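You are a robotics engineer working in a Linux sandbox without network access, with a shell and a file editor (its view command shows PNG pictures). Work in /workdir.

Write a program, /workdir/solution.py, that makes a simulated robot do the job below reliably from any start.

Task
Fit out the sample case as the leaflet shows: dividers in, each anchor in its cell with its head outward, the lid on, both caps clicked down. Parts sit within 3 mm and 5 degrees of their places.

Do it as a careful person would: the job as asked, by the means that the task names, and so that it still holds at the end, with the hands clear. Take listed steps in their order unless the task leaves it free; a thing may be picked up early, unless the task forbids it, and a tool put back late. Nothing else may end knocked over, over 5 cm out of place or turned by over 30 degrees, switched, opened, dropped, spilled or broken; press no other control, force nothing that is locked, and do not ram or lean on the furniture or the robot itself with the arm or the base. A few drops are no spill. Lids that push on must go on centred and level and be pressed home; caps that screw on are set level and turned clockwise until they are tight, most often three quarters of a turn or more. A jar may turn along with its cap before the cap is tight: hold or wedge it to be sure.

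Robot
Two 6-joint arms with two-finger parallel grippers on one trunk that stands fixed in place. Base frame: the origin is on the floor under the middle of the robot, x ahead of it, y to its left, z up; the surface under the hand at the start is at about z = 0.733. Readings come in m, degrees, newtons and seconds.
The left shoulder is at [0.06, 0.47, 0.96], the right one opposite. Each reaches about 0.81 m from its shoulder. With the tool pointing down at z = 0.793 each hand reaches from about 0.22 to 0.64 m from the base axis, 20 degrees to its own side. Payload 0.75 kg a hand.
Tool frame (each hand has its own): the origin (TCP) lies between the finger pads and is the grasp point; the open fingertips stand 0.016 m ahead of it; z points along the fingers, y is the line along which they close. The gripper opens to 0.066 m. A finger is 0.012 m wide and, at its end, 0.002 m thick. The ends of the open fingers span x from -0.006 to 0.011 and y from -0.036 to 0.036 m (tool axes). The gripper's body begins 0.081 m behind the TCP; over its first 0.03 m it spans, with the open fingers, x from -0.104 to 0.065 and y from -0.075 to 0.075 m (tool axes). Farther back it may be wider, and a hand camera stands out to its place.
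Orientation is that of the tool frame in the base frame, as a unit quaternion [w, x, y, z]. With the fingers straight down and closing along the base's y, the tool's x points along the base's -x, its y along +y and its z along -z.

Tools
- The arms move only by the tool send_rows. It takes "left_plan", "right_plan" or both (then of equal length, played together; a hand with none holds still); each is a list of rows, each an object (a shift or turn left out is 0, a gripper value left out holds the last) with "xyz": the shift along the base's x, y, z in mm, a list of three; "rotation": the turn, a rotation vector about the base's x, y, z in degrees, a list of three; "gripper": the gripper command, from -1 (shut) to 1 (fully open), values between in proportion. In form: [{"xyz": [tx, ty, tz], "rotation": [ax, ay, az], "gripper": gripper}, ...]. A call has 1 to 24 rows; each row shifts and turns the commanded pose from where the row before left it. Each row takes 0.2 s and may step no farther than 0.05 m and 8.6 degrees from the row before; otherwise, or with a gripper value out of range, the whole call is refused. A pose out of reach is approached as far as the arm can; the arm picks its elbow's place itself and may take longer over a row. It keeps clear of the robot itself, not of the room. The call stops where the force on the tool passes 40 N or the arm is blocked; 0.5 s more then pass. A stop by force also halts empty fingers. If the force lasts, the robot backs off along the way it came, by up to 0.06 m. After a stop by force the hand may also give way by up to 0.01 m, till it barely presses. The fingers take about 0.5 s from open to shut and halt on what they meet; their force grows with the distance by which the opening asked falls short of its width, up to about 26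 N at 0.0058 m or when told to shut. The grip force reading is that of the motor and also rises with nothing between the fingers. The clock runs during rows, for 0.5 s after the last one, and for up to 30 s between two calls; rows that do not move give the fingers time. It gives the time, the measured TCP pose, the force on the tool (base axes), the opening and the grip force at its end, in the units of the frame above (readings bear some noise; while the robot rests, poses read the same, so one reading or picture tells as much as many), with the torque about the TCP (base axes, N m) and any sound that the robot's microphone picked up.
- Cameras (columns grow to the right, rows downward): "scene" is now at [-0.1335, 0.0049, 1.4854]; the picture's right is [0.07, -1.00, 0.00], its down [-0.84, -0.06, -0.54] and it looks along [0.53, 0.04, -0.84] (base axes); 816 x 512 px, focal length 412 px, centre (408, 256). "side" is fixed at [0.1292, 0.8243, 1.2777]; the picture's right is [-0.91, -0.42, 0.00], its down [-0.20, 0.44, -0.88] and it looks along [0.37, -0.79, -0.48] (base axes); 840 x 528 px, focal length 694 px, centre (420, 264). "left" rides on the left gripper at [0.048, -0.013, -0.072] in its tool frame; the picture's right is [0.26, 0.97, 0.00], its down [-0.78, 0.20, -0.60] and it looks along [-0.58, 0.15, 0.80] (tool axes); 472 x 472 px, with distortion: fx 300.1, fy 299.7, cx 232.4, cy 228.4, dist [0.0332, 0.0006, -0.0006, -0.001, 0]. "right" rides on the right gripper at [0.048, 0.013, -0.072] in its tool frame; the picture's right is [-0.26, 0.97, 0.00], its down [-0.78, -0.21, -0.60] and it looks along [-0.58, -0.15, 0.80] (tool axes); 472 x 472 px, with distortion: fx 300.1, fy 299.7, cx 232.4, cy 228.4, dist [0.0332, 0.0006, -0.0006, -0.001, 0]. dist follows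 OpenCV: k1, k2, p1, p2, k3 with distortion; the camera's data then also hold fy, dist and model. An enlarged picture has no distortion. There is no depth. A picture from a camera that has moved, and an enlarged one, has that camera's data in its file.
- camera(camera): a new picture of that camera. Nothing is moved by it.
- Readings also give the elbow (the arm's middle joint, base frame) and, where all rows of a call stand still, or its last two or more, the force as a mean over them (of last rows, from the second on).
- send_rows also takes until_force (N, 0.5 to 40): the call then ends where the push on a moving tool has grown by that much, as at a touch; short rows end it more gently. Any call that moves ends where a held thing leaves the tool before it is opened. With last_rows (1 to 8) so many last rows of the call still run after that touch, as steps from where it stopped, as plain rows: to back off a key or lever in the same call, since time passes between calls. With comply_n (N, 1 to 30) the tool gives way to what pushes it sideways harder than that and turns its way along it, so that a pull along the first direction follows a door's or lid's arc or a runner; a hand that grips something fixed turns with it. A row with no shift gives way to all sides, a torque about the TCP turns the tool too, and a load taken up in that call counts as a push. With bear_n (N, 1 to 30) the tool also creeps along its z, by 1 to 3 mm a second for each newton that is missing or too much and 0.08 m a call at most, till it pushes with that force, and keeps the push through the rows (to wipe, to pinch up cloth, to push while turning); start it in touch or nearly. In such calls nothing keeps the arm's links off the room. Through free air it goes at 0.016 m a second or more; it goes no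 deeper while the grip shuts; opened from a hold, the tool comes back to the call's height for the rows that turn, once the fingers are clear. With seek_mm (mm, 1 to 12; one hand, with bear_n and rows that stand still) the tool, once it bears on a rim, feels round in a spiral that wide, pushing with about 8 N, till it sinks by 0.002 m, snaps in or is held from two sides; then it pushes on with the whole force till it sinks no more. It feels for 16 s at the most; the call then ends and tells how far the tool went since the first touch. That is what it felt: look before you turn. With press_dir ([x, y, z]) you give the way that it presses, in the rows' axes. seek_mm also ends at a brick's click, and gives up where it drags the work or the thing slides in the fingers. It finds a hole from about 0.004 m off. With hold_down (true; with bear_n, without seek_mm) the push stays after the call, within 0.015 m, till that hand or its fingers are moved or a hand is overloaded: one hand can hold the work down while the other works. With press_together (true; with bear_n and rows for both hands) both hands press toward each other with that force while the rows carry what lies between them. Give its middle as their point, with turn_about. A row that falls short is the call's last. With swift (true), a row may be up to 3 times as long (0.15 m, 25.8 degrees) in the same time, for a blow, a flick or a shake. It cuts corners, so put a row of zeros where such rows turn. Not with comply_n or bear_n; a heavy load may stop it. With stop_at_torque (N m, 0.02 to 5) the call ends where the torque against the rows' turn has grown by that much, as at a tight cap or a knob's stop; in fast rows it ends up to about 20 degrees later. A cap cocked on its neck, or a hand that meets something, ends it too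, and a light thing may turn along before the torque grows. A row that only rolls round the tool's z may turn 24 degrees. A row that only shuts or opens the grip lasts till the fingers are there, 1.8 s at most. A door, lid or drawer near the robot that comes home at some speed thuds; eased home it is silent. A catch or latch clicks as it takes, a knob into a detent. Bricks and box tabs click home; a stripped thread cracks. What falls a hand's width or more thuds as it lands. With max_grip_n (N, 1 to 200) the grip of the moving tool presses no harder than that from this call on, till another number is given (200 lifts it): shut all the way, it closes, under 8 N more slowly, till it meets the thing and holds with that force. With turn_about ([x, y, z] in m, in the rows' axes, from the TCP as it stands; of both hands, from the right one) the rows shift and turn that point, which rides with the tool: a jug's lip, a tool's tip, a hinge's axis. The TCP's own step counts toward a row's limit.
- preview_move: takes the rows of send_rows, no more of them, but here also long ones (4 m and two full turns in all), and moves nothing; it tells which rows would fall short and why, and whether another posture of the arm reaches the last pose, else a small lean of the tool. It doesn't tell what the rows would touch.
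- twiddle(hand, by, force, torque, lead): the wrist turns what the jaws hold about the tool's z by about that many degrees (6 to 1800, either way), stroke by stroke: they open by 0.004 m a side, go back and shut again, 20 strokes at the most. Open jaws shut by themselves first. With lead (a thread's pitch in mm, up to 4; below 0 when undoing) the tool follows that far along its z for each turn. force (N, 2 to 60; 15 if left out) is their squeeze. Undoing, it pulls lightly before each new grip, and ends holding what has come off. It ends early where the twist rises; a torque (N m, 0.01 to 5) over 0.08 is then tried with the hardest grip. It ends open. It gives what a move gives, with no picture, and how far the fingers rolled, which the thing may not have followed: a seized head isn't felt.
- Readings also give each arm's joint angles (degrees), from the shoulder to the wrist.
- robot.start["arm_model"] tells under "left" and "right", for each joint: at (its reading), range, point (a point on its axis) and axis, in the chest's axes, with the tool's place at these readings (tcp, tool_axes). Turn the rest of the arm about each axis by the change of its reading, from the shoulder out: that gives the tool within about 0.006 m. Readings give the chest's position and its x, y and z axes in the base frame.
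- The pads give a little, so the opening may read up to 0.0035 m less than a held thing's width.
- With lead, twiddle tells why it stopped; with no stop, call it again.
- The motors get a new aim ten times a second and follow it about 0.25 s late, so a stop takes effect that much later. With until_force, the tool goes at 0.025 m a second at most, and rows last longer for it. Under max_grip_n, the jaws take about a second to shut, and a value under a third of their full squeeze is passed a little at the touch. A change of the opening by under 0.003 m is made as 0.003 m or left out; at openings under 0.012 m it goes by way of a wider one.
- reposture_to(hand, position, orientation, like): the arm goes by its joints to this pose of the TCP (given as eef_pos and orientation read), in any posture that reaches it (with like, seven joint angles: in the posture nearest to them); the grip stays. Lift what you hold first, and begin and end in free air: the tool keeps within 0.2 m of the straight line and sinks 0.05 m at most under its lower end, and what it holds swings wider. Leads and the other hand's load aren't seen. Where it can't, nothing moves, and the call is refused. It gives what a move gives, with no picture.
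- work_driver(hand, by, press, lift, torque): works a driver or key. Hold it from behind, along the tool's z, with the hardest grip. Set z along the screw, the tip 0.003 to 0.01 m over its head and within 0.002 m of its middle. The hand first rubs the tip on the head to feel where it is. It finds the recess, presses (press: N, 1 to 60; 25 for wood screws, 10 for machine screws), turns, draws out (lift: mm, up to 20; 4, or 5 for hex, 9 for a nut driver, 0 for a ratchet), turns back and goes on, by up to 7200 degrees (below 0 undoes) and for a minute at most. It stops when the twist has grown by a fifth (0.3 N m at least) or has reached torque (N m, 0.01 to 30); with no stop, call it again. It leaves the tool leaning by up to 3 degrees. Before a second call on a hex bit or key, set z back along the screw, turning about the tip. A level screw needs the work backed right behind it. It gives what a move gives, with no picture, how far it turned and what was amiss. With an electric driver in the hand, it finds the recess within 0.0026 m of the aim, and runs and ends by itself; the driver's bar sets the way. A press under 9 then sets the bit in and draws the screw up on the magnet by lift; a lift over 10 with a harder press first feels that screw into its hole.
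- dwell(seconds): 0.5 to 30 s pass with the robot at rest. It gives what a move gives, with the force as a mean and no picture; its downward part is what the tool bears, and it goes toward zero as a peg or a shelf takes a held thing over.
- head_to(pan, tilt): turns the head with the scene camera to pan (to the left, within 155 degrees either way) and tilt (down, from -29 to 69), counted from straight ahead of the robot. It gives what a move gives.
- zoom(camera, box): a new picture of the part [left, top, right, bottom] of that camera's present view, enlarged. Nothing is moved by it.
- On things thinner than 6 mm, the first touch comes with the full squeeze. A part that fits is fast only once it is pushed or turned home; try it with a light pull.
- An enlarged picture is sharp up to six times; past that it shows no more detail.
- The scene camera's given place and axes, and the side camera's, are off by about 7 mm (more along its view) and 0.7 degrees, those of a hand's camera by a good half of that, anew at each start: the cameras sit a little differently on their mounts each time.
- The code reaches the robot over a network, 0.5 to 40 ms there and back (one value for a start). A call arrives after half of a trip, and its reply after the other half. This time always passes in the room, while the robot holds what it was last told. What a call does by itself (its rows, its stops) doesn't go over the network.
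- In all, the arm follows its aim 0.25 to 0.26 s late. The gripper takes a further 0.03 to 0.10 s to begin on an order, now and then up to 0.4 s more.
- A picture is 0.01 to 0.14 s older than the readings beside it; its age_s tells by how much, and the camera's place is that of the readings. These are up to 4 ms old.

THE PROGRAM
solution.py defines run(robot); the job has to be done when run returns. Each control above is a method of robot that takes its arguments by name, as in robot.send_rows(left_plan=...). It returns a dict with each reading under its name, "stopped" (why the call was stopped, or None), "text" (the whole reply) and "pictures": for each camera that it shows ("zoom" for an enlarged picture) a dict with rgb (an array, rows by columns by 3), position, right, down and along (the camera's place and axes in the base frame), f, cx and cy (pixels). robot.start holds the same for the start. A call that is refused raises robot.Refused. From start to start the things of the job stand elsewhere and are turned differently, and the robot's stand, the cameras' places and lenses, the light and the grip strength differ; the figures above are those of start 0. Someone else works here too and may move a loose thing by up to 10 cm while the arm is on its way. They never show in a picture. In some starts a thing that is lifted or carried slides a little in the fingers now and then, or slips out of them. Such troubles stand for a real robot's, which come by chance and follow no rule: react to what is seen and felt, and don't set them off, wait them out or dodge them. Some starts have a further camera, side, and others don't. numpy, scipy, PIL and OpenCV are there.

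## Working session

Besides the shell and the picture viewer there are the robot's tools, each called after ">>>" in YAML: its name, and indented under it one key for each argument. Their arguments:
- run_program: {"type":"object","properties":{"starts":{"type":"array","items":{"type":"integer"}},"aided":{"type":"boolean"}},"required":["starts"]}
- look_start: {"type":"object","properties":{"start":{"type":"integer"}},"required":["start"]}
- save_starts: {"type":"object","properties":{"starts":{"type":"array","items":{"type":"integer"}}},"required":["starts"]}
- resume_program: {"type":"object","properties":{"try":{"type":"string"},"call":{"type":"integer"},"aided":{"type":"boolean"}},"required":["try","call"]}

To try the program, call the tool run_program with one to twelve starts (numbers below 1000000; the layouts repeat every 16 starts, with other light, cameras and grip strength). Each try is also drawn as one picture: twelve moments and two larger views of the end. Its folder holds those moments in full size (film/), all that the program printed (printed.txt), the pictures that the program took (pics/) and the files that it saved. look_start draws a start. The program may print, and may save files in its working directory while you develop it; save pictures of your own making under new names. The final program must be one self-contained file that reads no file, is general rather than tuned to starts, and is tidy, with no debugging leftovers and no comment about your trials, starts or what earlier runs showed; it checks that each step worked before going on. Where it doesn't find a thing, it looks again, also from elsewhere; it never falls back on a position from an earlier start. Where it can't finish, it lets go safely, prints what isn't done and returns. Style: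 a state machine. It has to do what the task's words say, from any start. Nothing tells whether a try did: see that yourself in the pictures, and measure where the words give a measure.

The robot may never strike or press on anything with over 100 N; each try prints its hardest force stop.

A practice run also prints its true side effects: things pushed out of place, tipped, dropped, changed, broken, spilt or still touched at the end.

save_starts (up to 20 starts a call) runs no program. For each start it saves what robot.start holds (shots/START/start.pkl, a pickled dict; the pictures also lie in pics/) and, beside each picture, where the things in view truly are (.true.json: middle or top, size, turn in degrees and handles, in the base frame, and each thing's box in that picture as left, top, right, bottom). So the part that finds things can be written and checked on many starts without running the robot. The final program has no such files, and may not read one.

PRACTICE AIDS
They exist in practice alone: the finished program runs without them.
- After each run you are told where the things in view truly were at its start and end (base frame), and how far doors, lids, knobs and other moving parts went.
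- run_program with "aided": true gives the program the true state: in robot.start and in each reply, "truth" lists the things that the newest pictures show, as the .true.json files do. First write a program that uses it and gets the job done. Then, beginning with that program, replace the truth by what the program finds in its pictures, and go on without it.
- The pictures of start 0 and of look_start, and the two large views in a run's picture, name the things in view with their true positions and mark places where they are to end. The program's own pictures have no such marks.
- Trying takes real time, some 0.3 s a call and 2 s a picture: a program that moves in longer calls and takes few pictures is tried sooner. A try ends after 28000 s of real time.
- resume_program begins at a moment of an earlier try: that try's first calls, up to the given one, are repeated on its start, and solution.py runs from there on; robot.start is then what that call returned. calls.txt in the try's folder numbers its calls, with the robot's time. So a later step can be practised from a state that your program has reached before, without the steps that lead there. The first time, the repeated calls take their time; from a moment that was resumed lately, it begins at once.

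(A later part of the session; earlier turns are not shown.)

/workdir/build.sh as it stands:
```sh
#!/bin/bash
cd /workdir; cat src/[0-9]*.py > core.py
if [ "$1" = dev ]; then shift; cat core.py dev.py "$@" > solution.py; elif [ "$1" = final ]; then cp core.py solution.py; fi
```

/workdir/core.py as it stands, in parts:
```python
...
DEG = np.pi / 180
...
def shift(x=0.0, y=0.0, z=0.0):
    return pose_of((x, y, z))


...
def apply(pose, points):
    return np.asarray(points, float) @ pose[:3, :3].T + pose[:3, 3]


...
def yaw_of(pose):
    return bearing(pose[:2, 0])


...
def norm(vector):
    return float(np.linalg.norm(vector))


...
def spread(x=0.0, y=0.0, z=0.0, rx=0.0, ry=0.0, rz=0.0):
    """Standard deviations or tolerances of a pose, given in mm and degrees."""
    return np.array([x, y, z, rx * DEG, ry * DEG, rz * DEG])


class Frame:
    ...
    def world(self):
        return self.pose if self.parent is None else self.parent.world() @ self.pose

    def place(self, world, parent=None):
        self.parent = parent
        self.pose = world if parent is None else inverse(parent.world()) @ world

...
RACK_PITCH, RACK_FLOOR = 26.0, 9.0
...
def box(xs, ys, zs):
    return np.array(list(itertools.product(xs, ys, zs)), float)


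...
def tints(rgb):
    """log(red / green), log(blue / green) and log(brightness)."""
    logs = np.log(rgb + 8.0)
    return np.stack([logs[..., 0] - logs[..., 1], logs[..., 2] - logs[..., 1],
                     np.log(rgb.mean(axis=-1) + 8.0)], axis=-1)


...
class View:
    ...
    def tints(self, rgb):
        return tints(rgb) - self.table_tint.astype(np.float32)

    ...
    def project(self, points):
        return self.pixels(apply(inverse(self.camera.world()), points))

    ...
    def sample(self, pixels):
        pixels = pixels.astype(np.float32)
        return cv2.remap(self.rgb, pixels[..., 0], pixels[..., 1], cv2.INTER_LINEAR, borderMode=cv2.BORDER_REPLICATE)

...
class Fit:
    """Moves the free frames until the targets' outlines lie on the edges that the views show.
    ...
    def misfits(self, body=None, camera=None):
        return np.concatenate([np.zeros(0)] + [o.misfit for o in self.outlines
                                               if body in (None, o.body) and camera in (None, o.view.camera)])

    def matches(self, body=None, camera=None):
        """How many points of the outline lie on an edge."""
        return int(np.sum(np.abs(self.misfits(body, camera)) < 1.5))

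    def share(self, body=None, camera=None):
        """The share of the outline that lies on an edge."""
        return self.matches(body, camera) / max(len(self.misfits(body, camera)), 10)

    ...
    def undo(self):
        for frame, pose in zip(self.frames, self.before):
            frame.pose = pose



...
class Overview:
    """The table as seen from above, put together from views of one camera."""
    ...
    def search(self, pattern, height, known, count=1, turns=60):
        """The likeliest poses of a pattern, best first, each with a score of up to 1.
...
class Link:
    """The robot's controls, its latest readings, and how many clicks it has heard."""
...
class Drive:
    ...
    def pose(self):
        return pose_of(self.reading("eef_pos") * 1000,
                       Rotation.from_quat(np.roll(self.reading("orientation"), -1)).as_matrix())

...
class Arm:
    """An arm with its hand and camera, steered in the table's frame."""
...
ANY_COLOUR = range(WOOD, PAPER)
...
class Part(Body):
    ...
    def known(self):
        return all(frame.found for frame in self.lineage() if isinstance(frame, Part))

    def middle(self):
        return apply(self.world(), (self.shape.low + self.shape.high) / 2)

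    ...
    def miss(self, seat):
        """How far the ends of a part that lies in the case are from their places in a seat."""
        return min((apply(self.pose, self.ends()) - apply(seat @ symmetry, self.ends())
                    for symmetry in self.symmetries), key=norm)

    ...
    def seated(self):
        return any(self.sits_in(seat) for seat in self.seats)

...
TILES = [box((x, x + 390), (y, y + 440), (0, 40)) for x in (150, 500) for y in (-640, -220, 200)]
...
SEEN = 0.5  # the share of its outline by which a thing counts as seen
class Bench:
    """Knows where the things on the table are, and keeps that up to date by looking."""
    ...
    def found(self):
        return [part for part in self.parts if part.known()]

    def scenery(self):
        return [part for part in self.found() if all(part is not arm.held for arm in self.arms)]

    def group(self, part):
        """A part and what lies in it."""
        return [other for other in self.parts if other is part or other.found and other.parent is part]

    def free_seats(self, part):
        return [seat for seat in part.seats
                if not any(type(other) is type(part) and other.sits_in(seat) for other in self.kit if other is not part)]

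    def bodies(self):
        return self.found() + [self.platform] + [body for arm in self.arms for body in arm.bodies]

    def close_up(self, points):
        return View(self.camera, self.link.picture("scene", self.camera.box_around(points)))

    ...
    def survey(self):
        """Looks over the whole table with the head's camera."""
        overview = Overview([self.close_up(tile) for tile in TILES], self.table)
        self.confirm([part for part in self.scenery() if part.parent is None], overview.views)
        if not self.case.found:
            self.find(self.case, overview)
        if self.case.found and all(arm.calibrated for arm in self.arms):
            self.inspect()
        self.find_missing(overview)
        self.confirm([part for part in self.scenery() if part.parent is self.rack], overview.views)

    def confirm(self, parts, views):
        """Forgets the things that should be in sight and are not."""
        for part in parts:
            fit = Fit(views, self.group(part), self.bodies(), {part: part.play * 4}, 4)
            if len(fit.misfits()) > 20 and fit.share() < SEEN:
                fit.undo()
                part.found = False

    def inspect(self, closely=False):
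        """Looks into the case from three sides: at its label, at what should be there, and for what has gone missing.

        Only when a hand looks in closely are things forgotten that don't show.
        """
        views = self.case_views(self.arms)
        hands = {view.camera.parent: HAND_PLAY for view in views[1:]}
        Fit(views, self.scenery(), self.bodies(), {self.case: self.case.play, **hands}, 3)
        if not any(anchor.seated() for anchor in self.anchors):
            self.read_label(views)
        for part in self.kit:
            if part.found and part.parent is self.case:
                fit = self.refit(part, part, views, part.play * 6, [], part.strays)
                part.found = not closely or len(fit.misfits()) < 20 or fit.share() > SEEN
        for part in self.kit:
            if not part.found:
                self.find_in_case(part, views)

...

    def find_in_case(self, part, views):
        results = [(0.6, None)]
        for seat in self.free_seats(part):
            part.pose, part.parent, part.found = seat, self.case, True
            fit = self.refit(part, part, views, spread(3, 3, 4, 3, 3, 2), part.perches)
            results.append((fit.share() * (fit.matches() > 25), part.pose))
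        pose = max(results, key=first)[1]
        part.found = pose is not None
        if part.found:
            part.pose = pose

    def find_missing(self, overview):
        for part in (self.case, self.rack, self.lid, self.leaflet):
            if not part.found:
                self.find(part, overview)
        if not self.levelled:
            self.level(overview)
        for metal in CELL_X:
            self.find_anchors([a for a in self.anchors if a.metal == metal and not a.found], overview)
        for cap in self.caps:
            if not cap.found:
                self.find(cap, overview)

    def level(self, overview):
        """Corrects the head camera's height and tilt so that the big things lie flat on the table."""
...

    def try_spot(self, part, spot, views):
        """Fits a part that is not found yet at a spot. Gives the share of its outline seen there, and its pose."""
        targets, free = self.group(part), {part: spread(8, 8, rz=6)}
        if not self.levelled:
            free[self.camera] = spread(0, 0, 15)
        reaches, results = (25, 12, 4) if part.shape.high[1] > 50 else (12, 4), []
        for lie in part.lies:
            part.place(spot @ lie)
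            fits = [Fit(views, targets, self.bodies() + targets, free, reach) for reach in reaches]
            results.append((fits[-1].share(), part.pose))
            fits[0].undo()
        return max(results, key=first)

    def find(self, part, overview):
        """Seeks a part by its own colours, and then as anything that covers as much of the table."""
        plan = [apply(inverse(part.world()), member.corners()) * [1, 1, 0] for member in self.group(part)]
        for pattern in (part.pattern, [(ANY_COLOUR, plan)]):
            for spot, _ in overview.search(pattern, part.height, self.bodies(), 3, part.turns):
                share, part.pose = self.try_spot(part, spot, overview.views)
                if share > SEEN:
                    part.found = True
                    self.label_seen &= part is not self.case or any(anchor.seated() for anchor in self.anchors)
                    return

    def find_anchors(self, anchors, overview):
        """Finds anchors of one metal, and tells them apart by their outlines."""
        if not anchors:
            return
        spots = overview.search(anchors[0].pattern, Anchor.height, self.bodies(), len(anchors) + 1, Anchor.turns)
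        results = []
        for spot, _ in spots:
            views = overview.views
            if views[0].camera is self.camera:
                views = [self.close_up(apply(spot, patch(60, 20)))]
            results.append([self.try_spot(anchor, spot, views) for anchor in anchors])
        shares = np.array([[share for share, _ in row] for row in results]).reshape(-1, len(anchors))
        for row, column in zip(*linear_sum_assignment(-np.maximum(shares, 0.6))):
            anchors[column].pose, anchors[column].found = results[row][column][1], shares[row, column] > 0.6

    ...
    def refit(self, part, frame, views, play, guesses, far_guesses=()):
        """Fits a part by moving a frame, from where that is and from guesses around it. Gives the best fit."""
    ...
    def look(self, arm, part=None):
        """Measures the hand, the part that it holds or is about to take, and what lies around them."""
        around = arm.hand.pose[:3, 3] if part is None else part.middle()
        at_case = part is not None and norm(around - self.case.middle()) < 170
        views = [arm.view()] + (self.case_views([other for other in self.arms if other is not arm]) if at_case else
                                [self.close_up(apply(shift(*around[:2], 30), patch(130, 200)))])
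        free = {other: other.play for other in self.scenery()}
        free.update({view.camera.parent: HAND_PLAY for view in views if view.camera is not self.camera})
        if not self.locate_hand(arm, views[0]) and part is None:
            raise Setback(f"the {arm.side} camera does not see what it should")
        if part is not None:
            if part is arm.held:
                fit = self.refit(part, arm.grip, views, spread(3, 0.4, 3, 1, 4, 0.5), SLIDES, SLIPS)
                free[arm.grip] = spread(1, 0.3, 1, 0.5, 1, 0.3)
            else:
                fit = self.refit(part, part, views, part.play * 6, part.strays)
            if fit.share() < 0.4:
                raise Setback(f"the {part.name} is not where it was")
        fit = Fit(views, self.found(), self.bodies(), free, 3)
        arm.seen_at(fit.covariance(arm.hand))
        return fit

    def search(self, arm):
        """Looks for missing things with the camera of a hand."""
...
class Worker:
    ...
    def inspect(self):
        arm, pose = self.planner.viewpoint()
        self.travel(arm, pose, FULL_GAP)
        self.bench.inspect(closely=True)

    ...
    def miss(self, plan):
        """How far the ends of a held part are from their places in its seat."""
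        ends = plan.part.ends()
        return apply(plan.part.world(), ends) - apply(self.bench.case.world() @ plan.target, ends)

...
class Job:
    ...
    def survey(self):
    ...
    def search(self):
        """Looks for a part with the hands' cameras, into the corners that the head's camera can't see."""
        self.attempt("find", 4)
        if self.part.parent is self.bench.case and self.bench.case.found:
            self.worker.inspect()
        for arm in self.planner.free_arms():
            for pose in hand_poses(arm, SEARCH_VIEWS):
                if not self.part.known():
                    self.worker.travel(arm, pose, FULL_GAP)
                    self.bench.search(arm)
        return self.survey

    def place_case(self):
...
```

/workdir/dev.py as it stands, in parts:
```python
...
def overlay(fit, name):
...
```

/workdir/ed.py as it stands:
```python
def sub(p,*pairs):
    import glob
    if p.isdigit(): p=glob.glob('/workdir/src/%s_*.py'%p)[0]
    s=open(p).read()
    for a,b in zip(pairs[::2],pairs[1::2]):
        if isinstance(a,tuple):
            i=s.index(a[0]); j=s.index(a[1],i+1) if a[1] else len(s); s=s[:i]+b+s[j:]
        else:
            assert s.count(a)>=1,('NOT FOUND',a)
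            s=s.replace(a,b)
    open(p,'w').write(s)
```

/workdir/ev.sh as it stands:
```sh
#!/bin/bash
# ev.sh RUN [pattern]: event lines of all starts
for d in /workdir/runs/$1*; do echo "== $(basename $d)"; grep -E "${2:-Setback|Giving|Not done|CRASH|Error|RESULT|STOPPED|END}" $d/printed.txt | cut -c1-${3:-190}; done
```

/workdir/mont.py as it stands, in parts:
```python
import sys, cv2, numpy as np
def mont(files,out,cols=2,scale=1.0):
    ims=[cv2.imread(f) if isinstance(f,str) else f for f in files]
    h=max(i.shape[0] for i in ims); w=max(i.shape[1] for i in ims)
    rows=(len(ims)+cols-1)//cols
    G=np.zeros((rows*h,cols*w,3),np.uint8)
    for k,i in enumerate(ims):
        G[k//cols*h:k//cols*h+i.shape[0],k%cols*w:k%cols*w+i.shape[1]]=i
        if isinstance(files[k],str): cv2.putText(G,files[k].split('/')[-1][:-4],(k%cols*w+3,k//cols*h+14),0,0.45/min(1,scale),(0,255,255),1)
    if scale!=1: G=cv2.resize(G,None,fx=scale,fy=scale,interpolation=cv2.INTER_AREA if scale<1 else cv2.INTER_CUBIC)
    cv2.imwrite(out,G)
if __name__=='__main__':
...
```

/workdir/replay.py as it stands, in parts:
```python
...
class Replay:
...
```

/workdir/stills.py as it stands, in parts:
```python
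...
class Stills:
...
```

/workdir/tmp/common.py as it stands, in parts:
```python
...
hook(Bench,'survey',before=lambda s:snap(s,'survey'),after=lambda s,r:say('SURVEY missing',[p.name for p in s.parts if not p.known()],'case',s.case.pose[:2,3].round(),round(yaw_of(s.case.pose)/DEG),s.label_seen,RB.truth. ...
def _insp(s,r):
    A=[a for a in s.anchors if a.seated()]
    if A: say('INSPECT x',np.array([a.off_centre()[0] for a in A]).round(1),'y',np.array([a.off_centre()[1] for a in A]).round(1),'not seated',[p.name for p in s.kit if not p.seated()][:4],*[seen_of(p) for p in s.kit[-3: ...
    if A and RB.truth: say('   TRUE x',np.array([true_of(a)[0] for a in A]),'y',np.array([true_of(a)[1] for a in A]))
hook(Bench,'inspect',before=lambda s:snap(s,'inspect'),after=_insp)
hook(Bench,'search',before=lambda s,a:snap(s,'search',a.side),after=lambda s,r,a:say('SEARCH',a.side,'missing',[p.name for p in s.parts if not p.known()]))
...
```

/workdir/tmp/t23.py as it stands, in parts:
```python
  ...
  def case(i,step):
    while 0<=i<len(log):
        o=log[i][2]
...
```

```bash
cd /workdir && ./ev.sh 023 "X lid|Setback|Giving|CRASH|Error" 170 | uniq -c | cut -c5-; grep -v " go " runs/023_start4/printed.txt | head -30 | cut -c1-200
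```

```text
  1 == 023_start10
  1  210  265 X lid v0 r 18.0 [0.6 0.3] hand [-0.5 -0.1 -0.2] case [-0.  0. -0.] [0. 0. 0.] threading [ 0.1 -0.5 -0. ]
  1  259  319 X lid v1 l 0.0 [0.5 0.8] hand [-0.4  0.6 -0.2] case [0.  0.1 0. ] [-0.  0. -0.] threading [ 0.1  0.  -0. ]
  1  339  394 X lid v2 l 0.0 [0.8 0.8] hand [ 0.2 -0.5 -1.1] case [-0.  0. -0.] [-0. -0.  0.] threading [ 0.3 -0.  -0.1]
  1  384  436 X lid v0 l 0.0 [0.1 0.8] hand [-0.8  1.8 -0.9] case [0. 0. 0.] [-0.  0.  0.] threading [ 0.2  0.1 -0. ]
  1  432  481 X lid v1 l 0.0 [0.1 0.8] hand [-1.   1.3 -0.8] case [-0.  0.  0.] [ 0.  0. -0.] threading [ 0.2  0.1 -0. ]
  1  485  532 X lid v2 l 0.0 [0.4 0.8] hand [-1.1  2.1 -1.6] case [ 0. -0. -0.] [ 0.   0.1 -0. ] threading [ 0.1  0.1 -0. ]
  1 == 023_start3
  1  246  334 X lid v0 r 24.0 [1.9 4. ] hand [ 1.6 -1.2  0.9] case [ 0. -0. -0.] [ 0. -0. -0.] threading [0.6 0.2 0. ]
  1 Setback: the left hand does not come free.
  1  342  437 X lid v1 l 0.0 [ 1.9 -0.4] hand [0.6 0.4 0.2] case [0. 0. 0.] [0. 0. 0.] threading [ 0.1  0.1 -0. ]
  1  405  502 X lid v2 l 0.0 [0.8 0.2] hand [ 0.8 -0.7 -1.1] case [-0.  0.  0.] [ 0. -0. -0.] threading [ 0.2  0.  -0. ]
  1  459  553 X lid v0 l 0.0 [0.9 0.1] hand [ 0.1 -0.4  0.1] case [-0.1  0.  -0. ] [0. 0. 0.] threading [0.  0.3 0.1]
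  1  516  604 X lid v1 l 0.0 [0.9 1.1] hand [-0.  -0.5 -0.6] case [ 0.  0. -0.] [0. 0. 0.] threading [ 0.2 -0.  -0. ]
  1  565  646 X lid v2 l 0.0 [0.8 0.1] hand [ 0.9 -1.2  0.1] case [-0.  0. -0.] [0. 0. 0.] threading [ 0.2  0.  -0. ]
  1 == 023_start4
  1 CRASH
  1 TypeError: <lambda>() got an unexpected keyword argument 'closely'
  1 == 023_start8
  1  212  289 X lid v0 r 24.0 [0.6 0.8] hand [0.5 0.5 0. ] case [ 0. -0. -0.] [0. 0. 0.] threading [ 0.2 -0.1 -0. ]
  1  317  389 X lid v1 l 0.0 [1.7 3.3] hand [ 0.5  0.3 -0. ] case [ 0. -0.  0.] [0. 0. 0.] threading [0.2 0.2 0. ]
  1  382  446 X lid v2 l 0.0 [4.3 2.9] hand [ 0.5 -1.   0.8] case [ 0. -0.  0.] [0. 0. 0.] threading [ 0.8 -1.2  0.4]
  1  449  507 X lid v0 l 0.0 [1.8 2.5] hand [-0.2 -0.4  0. ] case [0. 0. 0.] [0. 0. 0.] threading [ 0.2  0.4 -0.1]
  1  508  560 X lid v1 l 0.0 [1.3 2.5] hand [-0.3 -0.1 -0.1] case [ 0. -0. -0.] [0. 0. 0.] threading [0.1 0.4 0. ]
  1  589  630 X lid v2 l 0.0 [1.7 4.3] hand [ 1.2 -1.3  0.3] case [0. 0. 0.] [ 0.  0. -0.] threading [ 0.1 -0.1 -0. ]
  26   15 SURVEY missing ['cross divider', 'long divider 1', 'long divider 2', 'long divider 3', 'long divider 4'] case [560. -30.] -81 False 100.0
  31   33 look l  0.84 0.91 0.00 0.84 0.91 0.00 dh [14.5 -1.6 10.8 -2.2  1.4 -1. ]
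  35   42 look l  0.82 0.91 0.00 0.82 0.91 0.00 dh [ 1.1  2.   0.1  0.3 -0.3  0.7]
  39   48 look l  0.84 0.94 0.00 0.84 0.94 0.00 dh [-1.1  1.  -0.4  0.  -0.2 -0. ]
  46   62 look r  0.79 0.66 0.00 0.79 0.66 0.00 dh [11.4  2.9 12.  -1.  -0.9  4.7]
  50   72 look r  0.75 0.75 0.00 0.75 0.75 0.00 dh [ 2.8 -1.5  0.4 -0.4 -0.5 -0.5]
  54   78 look r  0.62 0.73 0.00 0.62 0.73 0.00 dh [-0.9 -1.4  0.2  0.2 -0.4 -0.1]
  65   87 SURVEY missing ['rack', 'cross divider', 'long divider 1', 'long divider 2', 'long divider 3', 'long divider 4'] case [560. -30.] 99 True 100.0
CRASH
Traceback (most recent call last):
  File "solution.py", line 2268, in run
    try: (globals().get('main') or _real_run)(RB)
         ~~~~~~~~~~~~~~~~~~~~~~~~~~~~~~~~~~~~^^^^
  File "solution.py", line 2206, in run
    Job(robot).run()
    ~~~~~~~~~~~~~~^^
  File "solution.py", line 2254, in f
    r = real(self, *a, **k)
  File "solution.py", line 2055, in run
    state = state()
  File "solution.py", line 2118, in search
    self.worker.inspect()
    ~~~~~~~~~~~~~~~~~~~^^
  File "solution.py", line 1851, in inspect
    self.bench.inspect(closely=True)
    ~~~~~~~~~~~~~~~~~~^^^^^^^^^^^^^^
  File "solution.py", line 2253, in f
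    if before: before(self, *a, **k)
               ~~~~~~^^^^^^^^^^^^^^^
TypeError: <lambda>() got an unexpected keyword argument 'closely'
```

```bash
cd /workdir && cat replay.py tmp/t21.py; sed -i "s/hook(Bench,'inspect',before=lambda s:snap(s,'inspect'),after=_insp)/hook(Bench,'inspect',before=lambda s,**k:snap(s,'inspect'),after=_insp)/; s/def _insp(s,r):/def _insp(s,r,**k):/" tmp/common.py
```

```text
"""Replay(run).at(i): bench as it was before the look whose last picture is log entry i"""
from core import *; import core, data, pickle, copy
exec(open('/workdir/dev.py').read().split('def tpose')[0]); exec('def frames_of' + open('/workdir/dev.py').read().split('def frames_of')[1].split('def snap')[0])
class Replay:
    class Refused(Exception): pass
    def __init__(s, run):
        s.log, P = data.load(run); s.P = {o['i']: o for o in P}; s.start = dict(s.log[0][2]); s.start['pictures'] = {c: dict(p, rgb=np.zeros(p['shape'])) for c, p in s.start['pictures'].items()}
        s.snaps = {i: o['snap'][-1] for i, (n, k, o) in enumerate(s.log) if 'snap' in o}; s.i = 0
        s.link = Link(s); s.b = b = Bench(s.link, [Arm(s.link, k) for k in ('left', 'right')])
    def head_to(s, **k): return s.start
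    def zoom(s, camera, box):
        s.i = min(i for i in s.P if i > s.i and s.P[i]['cam'] == camera); return dict(pictures={'zoom': data.pic(s.P[s.i])})
    def at(s, i):
        s.i = i = max(k for k in s.snaps if k < i); S = s.snaps[i]; F = frames_of(s.b); s.link.readings = s.P[min(k for k in s.P if k > i)]['last']
        for n, (pose, par, found, tint) in S['frames'].items(): F[n].pose, F[n].parent, F[n].found, F[n].table_tint = pose, F.get(par), found, tint
        for a in s.b.arms:
            c = a.calibration; c.errors, c.covariance, a.correction, h = S['arms'][a.side]; a.plan = Plan(a, F[h], None, None, True) if h else None; a.calibrated = True; c.chain = c.given.adjusted(c.errors); c.sightings = []
        s.b.table = S['table']; w = S['what']; s.what = w
        if w[0] == 'look': s.arm, s.part = s.b.arms[w[1] == 'right'], F.get(w[2])
        return s.b
    def look(s, i): s.at(i); return s.b.look(s.arm, s.part, *s.what[3], **s.what[4])
import sys; from replay import *; import replay
import os
for run,i in (('020_start3',180),('020_start1',835),('020_start6',754),('020_start5',108)):
    R=Replay('/workdir/runs/'+run); b=R.at(i); arm=R.arm
    views=[arm.view(), b.close_up(b.case.corners(35))]
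    b.locate_hand(arm,views[0])
    f=Fit(views[1:],[b.case],b.bodies(),{b.case:spread(3,3,rz=1)},3); print(run,f.share(),len(f.misfits()))
    f=Fit(views,b.found(),b.bodies(),{b.case:spread(3,3,rz=1)},3)
    class RB: log=[0]*(i+1)
    replay.RB=RB; os.chdir('/workdir/tmp'); overlay(f,'x')
```

```bash
cd /workdir && cat > tmp/t26.py <<'E'
import sys; from replay import *; import replay, os
R=Replay('/workdir/runs/023_start4'); print([(i,s['what'][0]) for i,s in R.snaps.items()])
b=R.at(58); print(R.what,R.i)
ov=Overview([b.close_up(t) for t in TILES],b.table)
print(b.rack.found,b.rack.pose[:2,3],yaw_of(b.rack.pose)/DEG)
class RB: log=[0]*2
replay.RB=RB; os.chdir('/workdir/tmp')
for d in b.dividers: d.found=True
f=Fit(ov.views,b.found(),b.bodies(),{b.rack:b.rack.play},4); print([round(f.share(p),2) for p in b.group(b.rack)])
f.outlines=[o for o in f.outlines if o.view in (ov.views[0],ov.views[3])]
overlay(f,'x')
E
./py tmp/t26.py
```

```text
[(8, 'survey'), (29, 'look'), (33, 'look'), (37, 'look'), (44, 'look'), (48, 'look'), (52, 'look'), (56, 'survey'), (62, 'inspect')]
('survey',) 56
True [ 475.82 -334.55] -96.20294784154937
[0.53, 0.14, 0.74, 0.98, 0.58, 0.03]
```

View /workdir/tmp/o0001x.jpg

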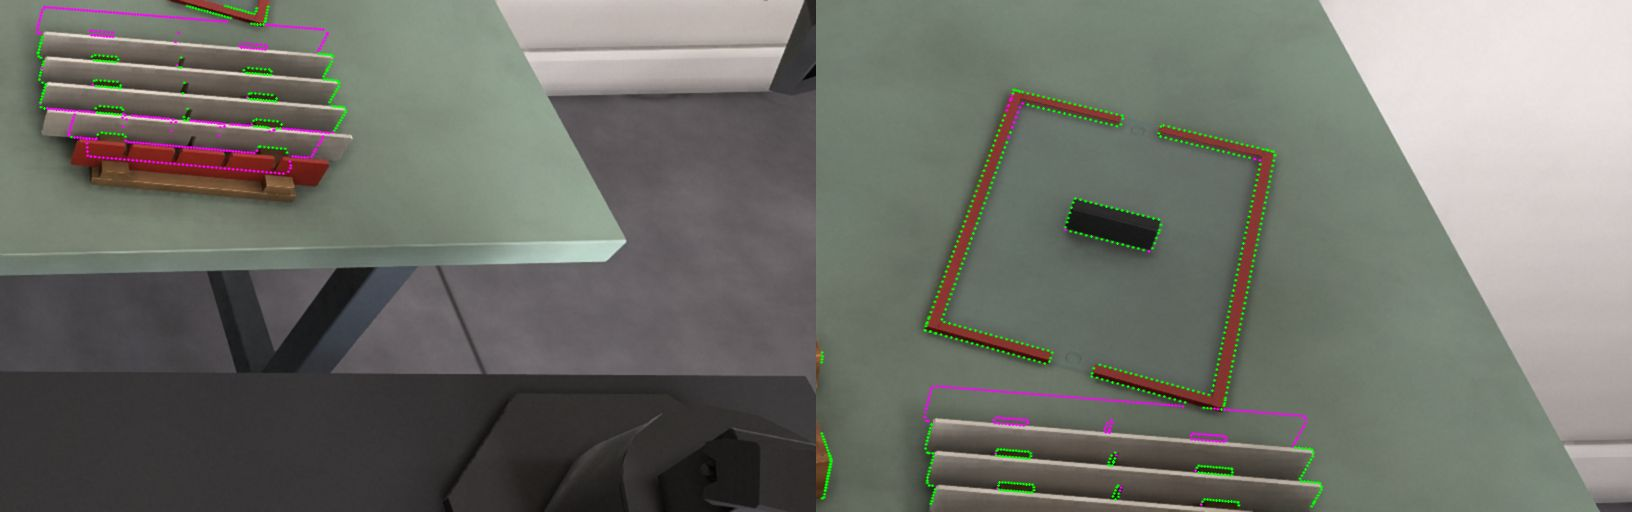

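```bash
cd /workdir && cat > tmp/e32.py <<'E'
from ed import sub
sub('80',('''        self.find_missing(overview)
        self.confirm([part for part in self.scenery() if part.parent is self.rack]''','''    def inspect('''),'''        self.find_missing(overview)

    def confirm(self, parts, views):
        """Forgets the things that should be in sight and are not."""
        fits = [Fit(views, self.group(part), self.bodies(), {part: part.play * 4}, 4) for part in parts]
        for part, fit in zip(parts, fits):
            if len(fit.misfits()) > 20 and fit.share() < SEEN:
                fit.undo()
                part.found = False

''','''                fit = self.refit(part, part, views, part.play * 6, [], part.strays)
''','''                fit = self.refit_in_case(part, views)
''',('''    def find_in_case(''','''    def find_missing'''),'''    def find_in_case(self, part, views):
        results = [(0.6, part.pose, part.parent, False)]
        for seat in self.free_seats(part):
            part.pose, part.parent, part.found = seat, self.case, True
            fit = self.refit_in_case(part, views)
            results.append((fit.share() * (fit.matches() > 25), part.pose, self.case, True))
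        _, part.pose, part.parent, part.found = max(results, key=first)

    def refit_in_case(self, part, views):
        """Fits a part that is in the case. It is taken to rest at its seat's height unless it shows to be stuck higher."""
        last = part.pose
        if not part.seated():
            part.pose = min(part.seats, key=lambda seat: norm(part.miss(seat)))
        fit = self.refit(part, part, views, part.play * 6, [], part.strays)
        resting, part.pose = part.pose, last
        perched = self.refit(part, part, views, spread(3, 3, 4, 3, 3, 2), [], part.perches if fit.share() < 0.6 else [])
        if not part.seated() and perched.share() > max(SEEN, fit.share() + 0.1):
            return perched
        part.pose = resting
        return fit

''','''        if not self.levelled:
            self.level(overview)
''','''        if not self.levelled:
            self.level(overview)
        racked = [divider for divider in self.dividers if divider.parent is self.rack and self.rack.found]
        for divider in racked:
            divider.found = True
        self.confirm(racked, overview.views)
''','''    def try_spot(self, part, spot, views):
        """Fits a part that is not found yet at a spot. Gives the share of its outline seen there, and its pose."""
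''','''    def try_poses(self, part, poses, views):
        """Fits a part that is not found yet from some poses. Gives the best share of its outline seen, and that pose."""
''','''        for lie in part.lies:
            part.place(spot @ lie)
''','''        for pose in poses:
            part.place(pose)
''',('''        for pattern in (part.pattern, [(ANY''','''    def find_anchors'''),'''        spots = (spot for pattern in (part.pattern, [(ANY_COLOUR, plan)])
                 for spot, _ in overview.search(pattern, part.height, self.bodies(), 3, part.turns))
        best = SEEN, part.pose, part.parent, False
        for spot in spots:
            share, pose = self.try_poses(part, [spot @ lie for lie in part.lies], overview.views)
            if part is self.rack:
                share, pose = self.try_poses(part, [pose @ shift(y=k * RACK_PITCH) for k in (-1, 0, 1)], overview.views)
            best = max(best, (share, pose, None, True), key=first)
            if share > 0.7:
                break
        _, part.pose, part.parent, part.found = best
        self.label_seen &= part is not self.case or any(anchor.seated() for anchor in self.anchors)

''','''self.try_spot(anchor, spot, views)''','''self.try_poses(anchor, [spot @ lie for lie in anchor.lies], views)''',
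'''            else:
                fit = self.refit(part, part, views, part.play * 6, part.strays)
''','''            elif part.parent is self.case:
                fit = self.refit_in_case(part, views)
            else:
                fit = self.refit(part, part, views, part.play * 6, part.strays)
''')
E
./py tmp/e32.py && ./build.sh && cat stills.py | head -30; ls tmp/t1*.py; cat tmp/t19.py | head -30
```

```text
"""fake robot that serves scene zooms out of the stored datasets (runs 007/008)"""
import data, cv2, numpy as np
class Stills:
    class Refused(Exception): pass
    def __init__(s,n):
        log,P=data.load(f'runs/00{7+n//8}_start{n}'); s.start=dict(log[0][2]); s.last=P[0]['last']; s.truth=P[0]['truth']
        s.start.update({k:v for k,v in s.last.items() if k!='pictures'})
        for c,p in s.start['pictures'].items(): p['rgb']=np.zeros((512,816,3) if c=='scene' else (472,472,3),np.uint8)
        s.P=[data.pic(o) for o in P if o['cam']=='scene' and o['last'] is s.last]; s.P.sort(key=lambda p:p['f'])
    def head_to(s,**k): return s.last
    def zoom(s,camera,box):
        if camera!='scene': return dict(pictures={'zoom':s.start['pictures'][camera]},text='')
        F=s.P[0]; k=816/(box[2]-box[0]); o=dict(F,f=F['f']*k,cx=(F['cx']-box[0])*k,cy=(F['cy']-box[1])*k); im=np.zeros((512,816,3),np.uint8)
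        for p in s.P:
            r=o['f']/p['f']; cv2.warpAffine(p['rgb'],np.array([[r,0,o['cx']-.5-r*(p['cx']-.5)],[0,r,o['cy']-.5-r*(p['cy']-.5)]]),(816,512),im,cv2.INTER_LINEAR,cv2.BORDER_TRANSPARENT)
        o['rgb']=im; return dict(pictures={'zoom':o},truth=s.truth,text='')
tmp/t1.py
tmp/t10.py
tmp/t11.py
tmp/t12.py
tmp/t13.py
tmp/t14.py
tmp/t15.py
tmp/t16.py
tmp/t17.py
tmp/t18.py
tmp/t19.py
import sys,time; sys.path.insert(0,'.')
from core import *; from mock import Mock; from multiprocessing import Pool
np.set_printoptions(precision=0,suppress=True)
def lean(P): return '%d/%d'%(np.arcsin(P[2,0])/DEG,np.arcsin(P[2,1])/DEG)
def T(f,*a):
    try: return f(*a)
    except Setback: return None
def job(n):
    m=Mock(n); link=Link(m); b=m.b; b.arms=[Arm(link,s) for s in ('left','right')]; b.table=m.table; b.platform=m.extra[0]; p=Planner(b); t=time.time(); o=[]
    def aside(part,way,seats=None):
        if seats is None:
            seats=part.seats
            if isinstance(part,Cap): k=1 if part.middle()[1]>=max(c.middle()[1] for c in b.caps) else -1; seats=[max(seats,key=lambda s:k*(way[-1]@s)[1,3])]
        pl=T(p.aside_plan,part,way)
        if not pl: o.append('NO-ASIDE %s %s'%(part.name,part.middle())); return
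        H=part.world()@pl.grasp.pose; o.append('aside[%s %s %s %.1f>%s]'%(part.name[:9],part.middle()[:2],lean(H),pl.arm.chain.strain(H),pl.target[:2,3]) if len(way)==1 else '+'); part.place(pl.target); return True
    for k in range(3):
        way,bl=p.case_way()
        if len(way)==1: break
        o.append('case %s %d -> %s %d str %d'%(way[0][:2,3],yaw_of(way[0])/DEG,way[-1][:2,3],yaw_of(way[-1])/DEG,p.case_stretch(way[-1])))
        for x in bl: aside(x,way)
        pl=T(p.case_plan,way)
        if not pl: o.append('NO CASE PLAN'); break
        o.append('%s %s %s %d;'%(pl.arm.side,pl.grasp.pose[:2,3],lean(pl.grasp.pose),len(pl.target))); b.case.pose=pl.target[-1]
    o.append('%.0fs\n   '%(time.time()-t)); used=[]
    for x in b.dividers+b.anchors+[b.lid]+b.caps:
        seats=[s for s in x.seats if not any(norm(s[:3,3]-u)<1 for u in used)]; pl=p.seat_plan(x)
        for _ in range(3):
          if not pl and isinstance(x,(Anchor,Cap,Lid)) and aside(x,[b.case.pose],seats): pl=p.seat_plan(x)
        if not pl: o.append('FAIL '+x.name); continue
```

```bash
cd /workdir && cat > tmp/t27.py <<'E'
import sys,time; from core import *; from stills import Stills; from multiprocessing import Pool
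def job(n):
    s=Stills(n); link=Link(s); b=Bench(link,[Arm(link,k) for k in ('left','right')]); t=time.time(); b.survey()
    T={t['name']:np.array(t['centre'][:2])*1000 for t in s.truth}; e=lambda p,n:p.middle()[:2]-T[n]
    return n,[p.name for p in b.parts if not p.known()],(e(b.dividers[0],'red cross divider')-e(b.case,'wooden sample case')).round(),round(time.time()-t)
for r in Pool(2).imap(job,range(16)): print(*r)
E
./py tmp/t27.py; ./build.sh dev tmp/common.py tmp/m4.py
```

```text
0 [] [-2.  2.] 15
1 [] [ 2. -2.] 16
2 [] [-1. -0.] 13
3 [] [ 0. -1.] 14
4 ['cross divider', 'long divider 4'] [23. -2.] 15
5 [] [-2.  0.] 15
6 [] [-0. -0.] 16
7 [] [ 3. -3.] 14
8 ['cross divider', 'silver stud anchor'] [-3.  2.] 15
9 ['silver countersunk anchor'] [-2.  0.] 14
10 ['cross divider', 'gold stud anchor'] [-3.  2.] 14
11 [] [ 0. -1.] 14
12 ['silver dome anchor'] [-3.  1.] 14
13 [] [ 0. -1.] 15
14 ['cross divider', 'gold eye anchor', 'silver dome anchor'] [ 1. -1.] 16
15 ['gold eye anchor'] [-1.  1.] 16
```

```bash
cd /workdir && cat > tmp/t28.py <<'E'
import sys,time,os; from replay import *; import replay; from stills import Stills
tp=Bench.try_poses
def f(s,part,poses,views):
    if part is s.rack: print([(round(r[0],2),r[1][:2,3].round().tolist(),round(yaw_of(r[1])/DEG)) for r in [tp(s,part,[p],views) for p in poses]])
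    return tp(s,part,poses,views)
Bench.try_poses=f
cf=Bench.confirm
def g(s,parts,views):
    if parts and parts[0] is s.dividers[0]:
        F=[Fit(views,[p],s.bodies(),{p:p.play*4},4) for p in parts]; print([(round(x.share(),2),len(x.misfits())) for x in F])
        x=Fit(views[:1],s.group(s.rack),s.bodies(),{s.rack:s.rack.play},4)
        class RB: log=[0]*(n+1)
        replay.RB=RB; os.chdir('/workdir/tmp'); overlay(x,'x'); os.chdir('..')
    cf(s,parts,views)
Bench.confirm=g
for n in (4,8,10,14):
    s=Stills(n); link=Link(s); b=Bench(link,[Arm(link,k) for k in ('left','right')]); b.survey()
E
./py tmp/t28.py; ./py mont.py tmp/a.jpg 2 0.8 tmp/o0004x.jpg tmp/o0008x.jpg tmp/o0010x.jpg tmp/o0014x.jpg
```

```text
[(0.95, [444.0, -332.0], -96), (0.04, [432.0, -328.0], -7), (0.56, [444.0, -332.0], 84), (0.05, [415.0, -320.0], 172)]
[(0.95, [444.0, -332.0], -96), (0.95, [444.0, -332.0], -96), (0.37, [469.0, -334.0], -96)]
[(0.14, 213), (0.71, 95), (0.98, 94), (0.58, 123), (0.01, 291)]
[(0.75, [323.0, -281.0], -92), (0.05, [328.0, -284.0], -2), (0.64, [323.0, -281.0], 88), (0.06, [329.0, -285.0], 177)]
[(0.42, [296.0, -280.0], -92), (0.75, [323.0, -281.0], -92), (0.75, [323.0, -281.0], -92)]
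[(0.24, 257), (0.7, 302), (0.97, 301), (0.85, 186), (0.99, 185)]
[(0.75, [307.0, -322.0], -84), (0.04, [318.0, -320.0], 6), (0.64, [306.0, -322.0], 96), (0.05, [300.0, -314.0], -174)]
[(0.75, [307.0, -322.0], -84), (0.75, [307.0, -322.0], -84), (0.55, [333.0, -320.0], -84)]
[(0.36, 199), (0.74, 262), (0.79, 263), (0.95, 265), (0.98, 263)]
[(0.8, [313.0, -267.0], -90), (0.05, [334.0, -252.0], 0), (0.72, [314.0, -267.0], 90), (0.05, [322.0, -271.0], 180)]
[(0.48, [288.0, -267.0], -90), (0.8, [313.0, -267.0], -90), (0.8, [313.0, -267.0], -90)]
[(0.27, 272), (0.89, 305), (0.97, 303), (0.99, 299), (0.93, 298)]
```

View /workdir/tmp/a.jpg

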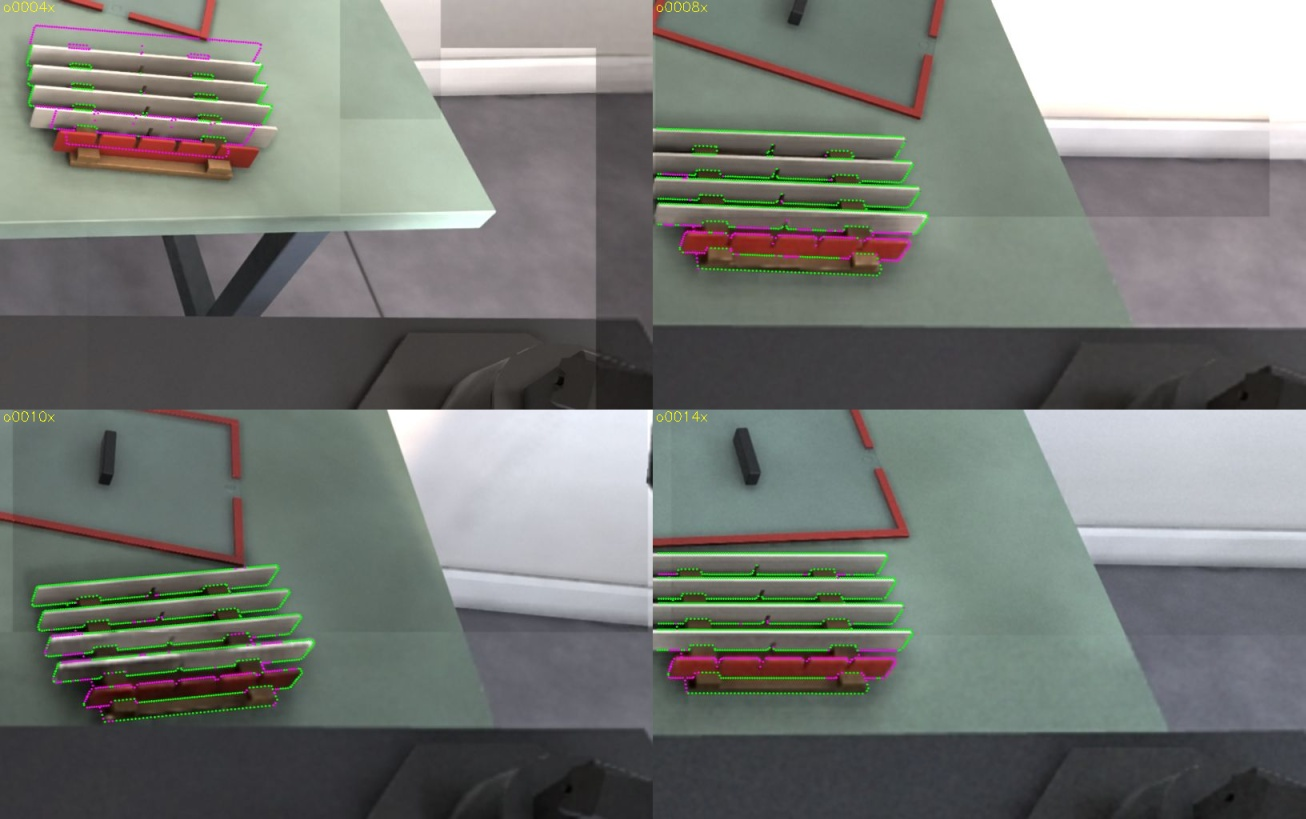

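```bash
cd /workdir && ./ev.sh 023 SURVEY 120 | cut -c1-120 | head -20; cat > tmp/t29.py <<'E'
import sys,time,os; from replay import *; import replay; from stills import Stills
cf=Bench.confirm
def g(s,parts,views):
    if parts and parts[0] is s.dividers[0]:
        d=parts[0]; v=views[0]; px=v.project(apply(d.world(),box((-70,-36,0,36,70),[0],[22]))); print(v.tints(v.sample(px[None]))[0].mean(0), v.sample(px[None])[0].mean(0))
        x=Fit(views[:1],[d],s.bodies(),{d:d.play*4},4); m=x.misfits(); print(np.isinf(m).mean(), np.percentile(m[np.isfinite(m)],[10,30,50,70,90]))
        class RB: log=[0]*(n+1)
        replay.RB=RB; os.chdir('/workdir/tmp'); overlay(x,'x'); os.chdir('..')
        c=px.mean(0).astype(int); im=cv2.imread('tmp/o%04dx.jpg'%n)[c[1]-50:c[1]+50,max(0,c[0]-165):c[0]+165]; cv2.imwrite('tmp/o%04dx.jpg'%n,cv2.resize(im,(1320,400)))
    cf(s,parts,views)
Bench.confirm=g
for n in (8,14):
    s=Stills(n); link=Link(s); b=Bench(link,[Arm(link,k) for k in ('left','right')]); b.survey()
E
./py tmp/t29.py; ./py mont.py tmp/a.jpg 1 0.8 tmp/o0008x.jpg tmp/o0014x.jpg
```

```text
== 023_start10
  26   15 SURVEY missing [] case [486.   1.] 83 False -97.0
  65   86 SURVEY missing [] case [486.   2.] -97 True -97.0
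 118  160 SURVEY missing [] case [486.   2.] -97 True -97.0
 170  217 SURVEY missing [] case [350.  21.] -87 True -87.0
== 023_start3
  26   15 SURVEY missing [] case [527. -31.] -91 False -91.0
  65   89 SURVEY missing [] case [527. -31.] -91 True -91.0
 136  191 SURVEY missing [] case [527. -31.] -91 True -91.0
 201  268 SURVEY missing [] case [352.  29.] -91 True -91.0
 302  393 SURVEY missing [] case [345.  37.] -92 True -92.0
== 023_start4
  26   15 SURVEY missing ['cross divider', 'long divider 1', 'long divider 2', 'long divider 3', 'long divider 4'] case 
  65   87 SURVEY missing ['rack', 'cross divider', 'long divider 1', 'long divider 2', 'long divider 3', 'long divider 4
== 023_start8
  26   14 SURVEY missing [] case [511.  40.] -102 False -102.0
  65   92 SURVEY missing [] case [511.  40.] -102 True -102.0
 115  158 SURVEY missing [] case [511.  40.] -102 True -102.0
 167  220 SURVEY missing [] case [350.  30.] -92 True -92.0
[ 1.2  -0.09 -0.55] [111.96  31.85  25.1 ]
0.7734806629834254 [-0.38 -0.17  0.07  0.48  0.62]
[ 1.18 -0.1  -0.66] [98.66 30.2  24.52]
0.726775956284153 [-0.26 -0.08  0.03  0.14  0.24]
```

View /workdir/tmp/a.jpg

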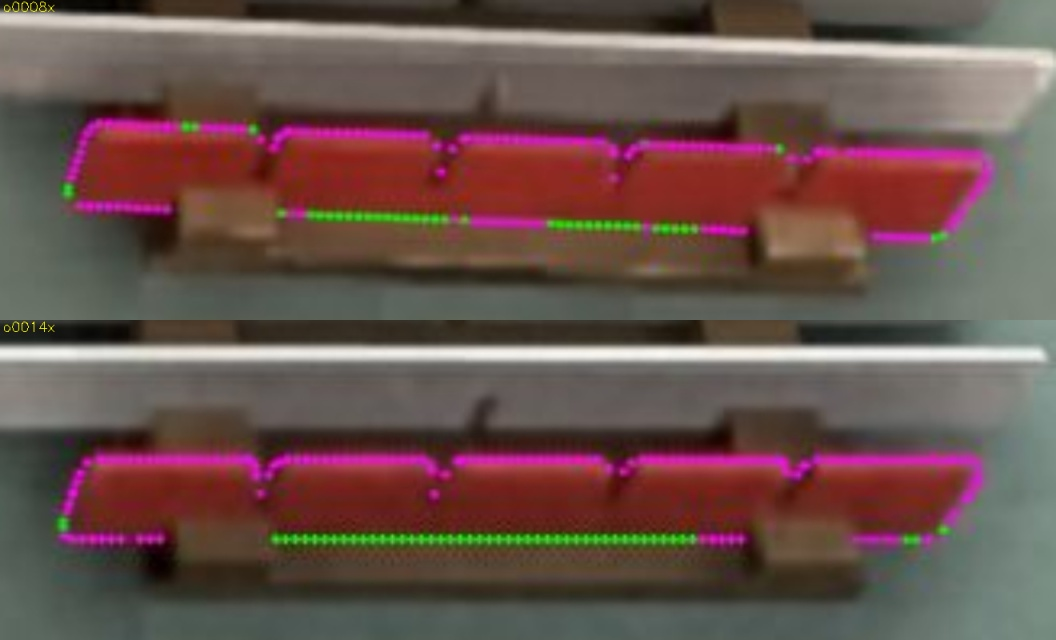

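```bash
cd /workdir && cat > tmp/e33.py <<'E'
from ed import sub
sub('80','''            results.append((fits[-1].share(), part.pose))
            fits[0].undo()
''','''            pose, sight, eye = part.pose, part.middle() - self.camera.pose[:3, 3], self.camera.pose[2, 3]
            fits[0].undo()
            parallax = sight[:2] / sight[2] * (eye - self.camera.pose[2, 3])
            results.append((fits[-1].share(), shift(*parallax) @ pose))
''')
sub('90','''                    self.bench.search(arm)
        return self.survey
''','''                    self.bench.search(arm)
        return self.place_case if self.part.known() else self.survey
''')
E
./py tmp/e33.py; ./build.sh; ./py tmp/t27.py; ./build.sh dev tmp/common.py tmp/m4.py
```

```text
0 [] [-2.  2.] 14
1 [] [ 2. -2.] 15
2 [] [-1. -0.] 14
3 [] [ 0. -1.] 14
4 [] [-3.  0.] 14
5 [] [-1.  0.] 15
6 [] [-0. -0.] 17
7 [] [ 3. -3.] 14
8 ['cross divider', 'silver dome anchor'] [-3.  2.] 14
9 ['silver countersunk anchor'] [-2.  0.] 13
10 ['cross divider', 'gold stud anchor'] [-3.  2.] 14
11 ['silver eye anchor'] [ 0. -1.] 14
12 ['silver dome anchor'] [-3.  1.] 13
13 [] [ 0. -1.] 14
14 ['cross divider', 'gold eye anchor', 'silver dome anchor'] [ 1. -1.] 16
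15 ['gold eye anchor'] [-1.  1.] 16
```

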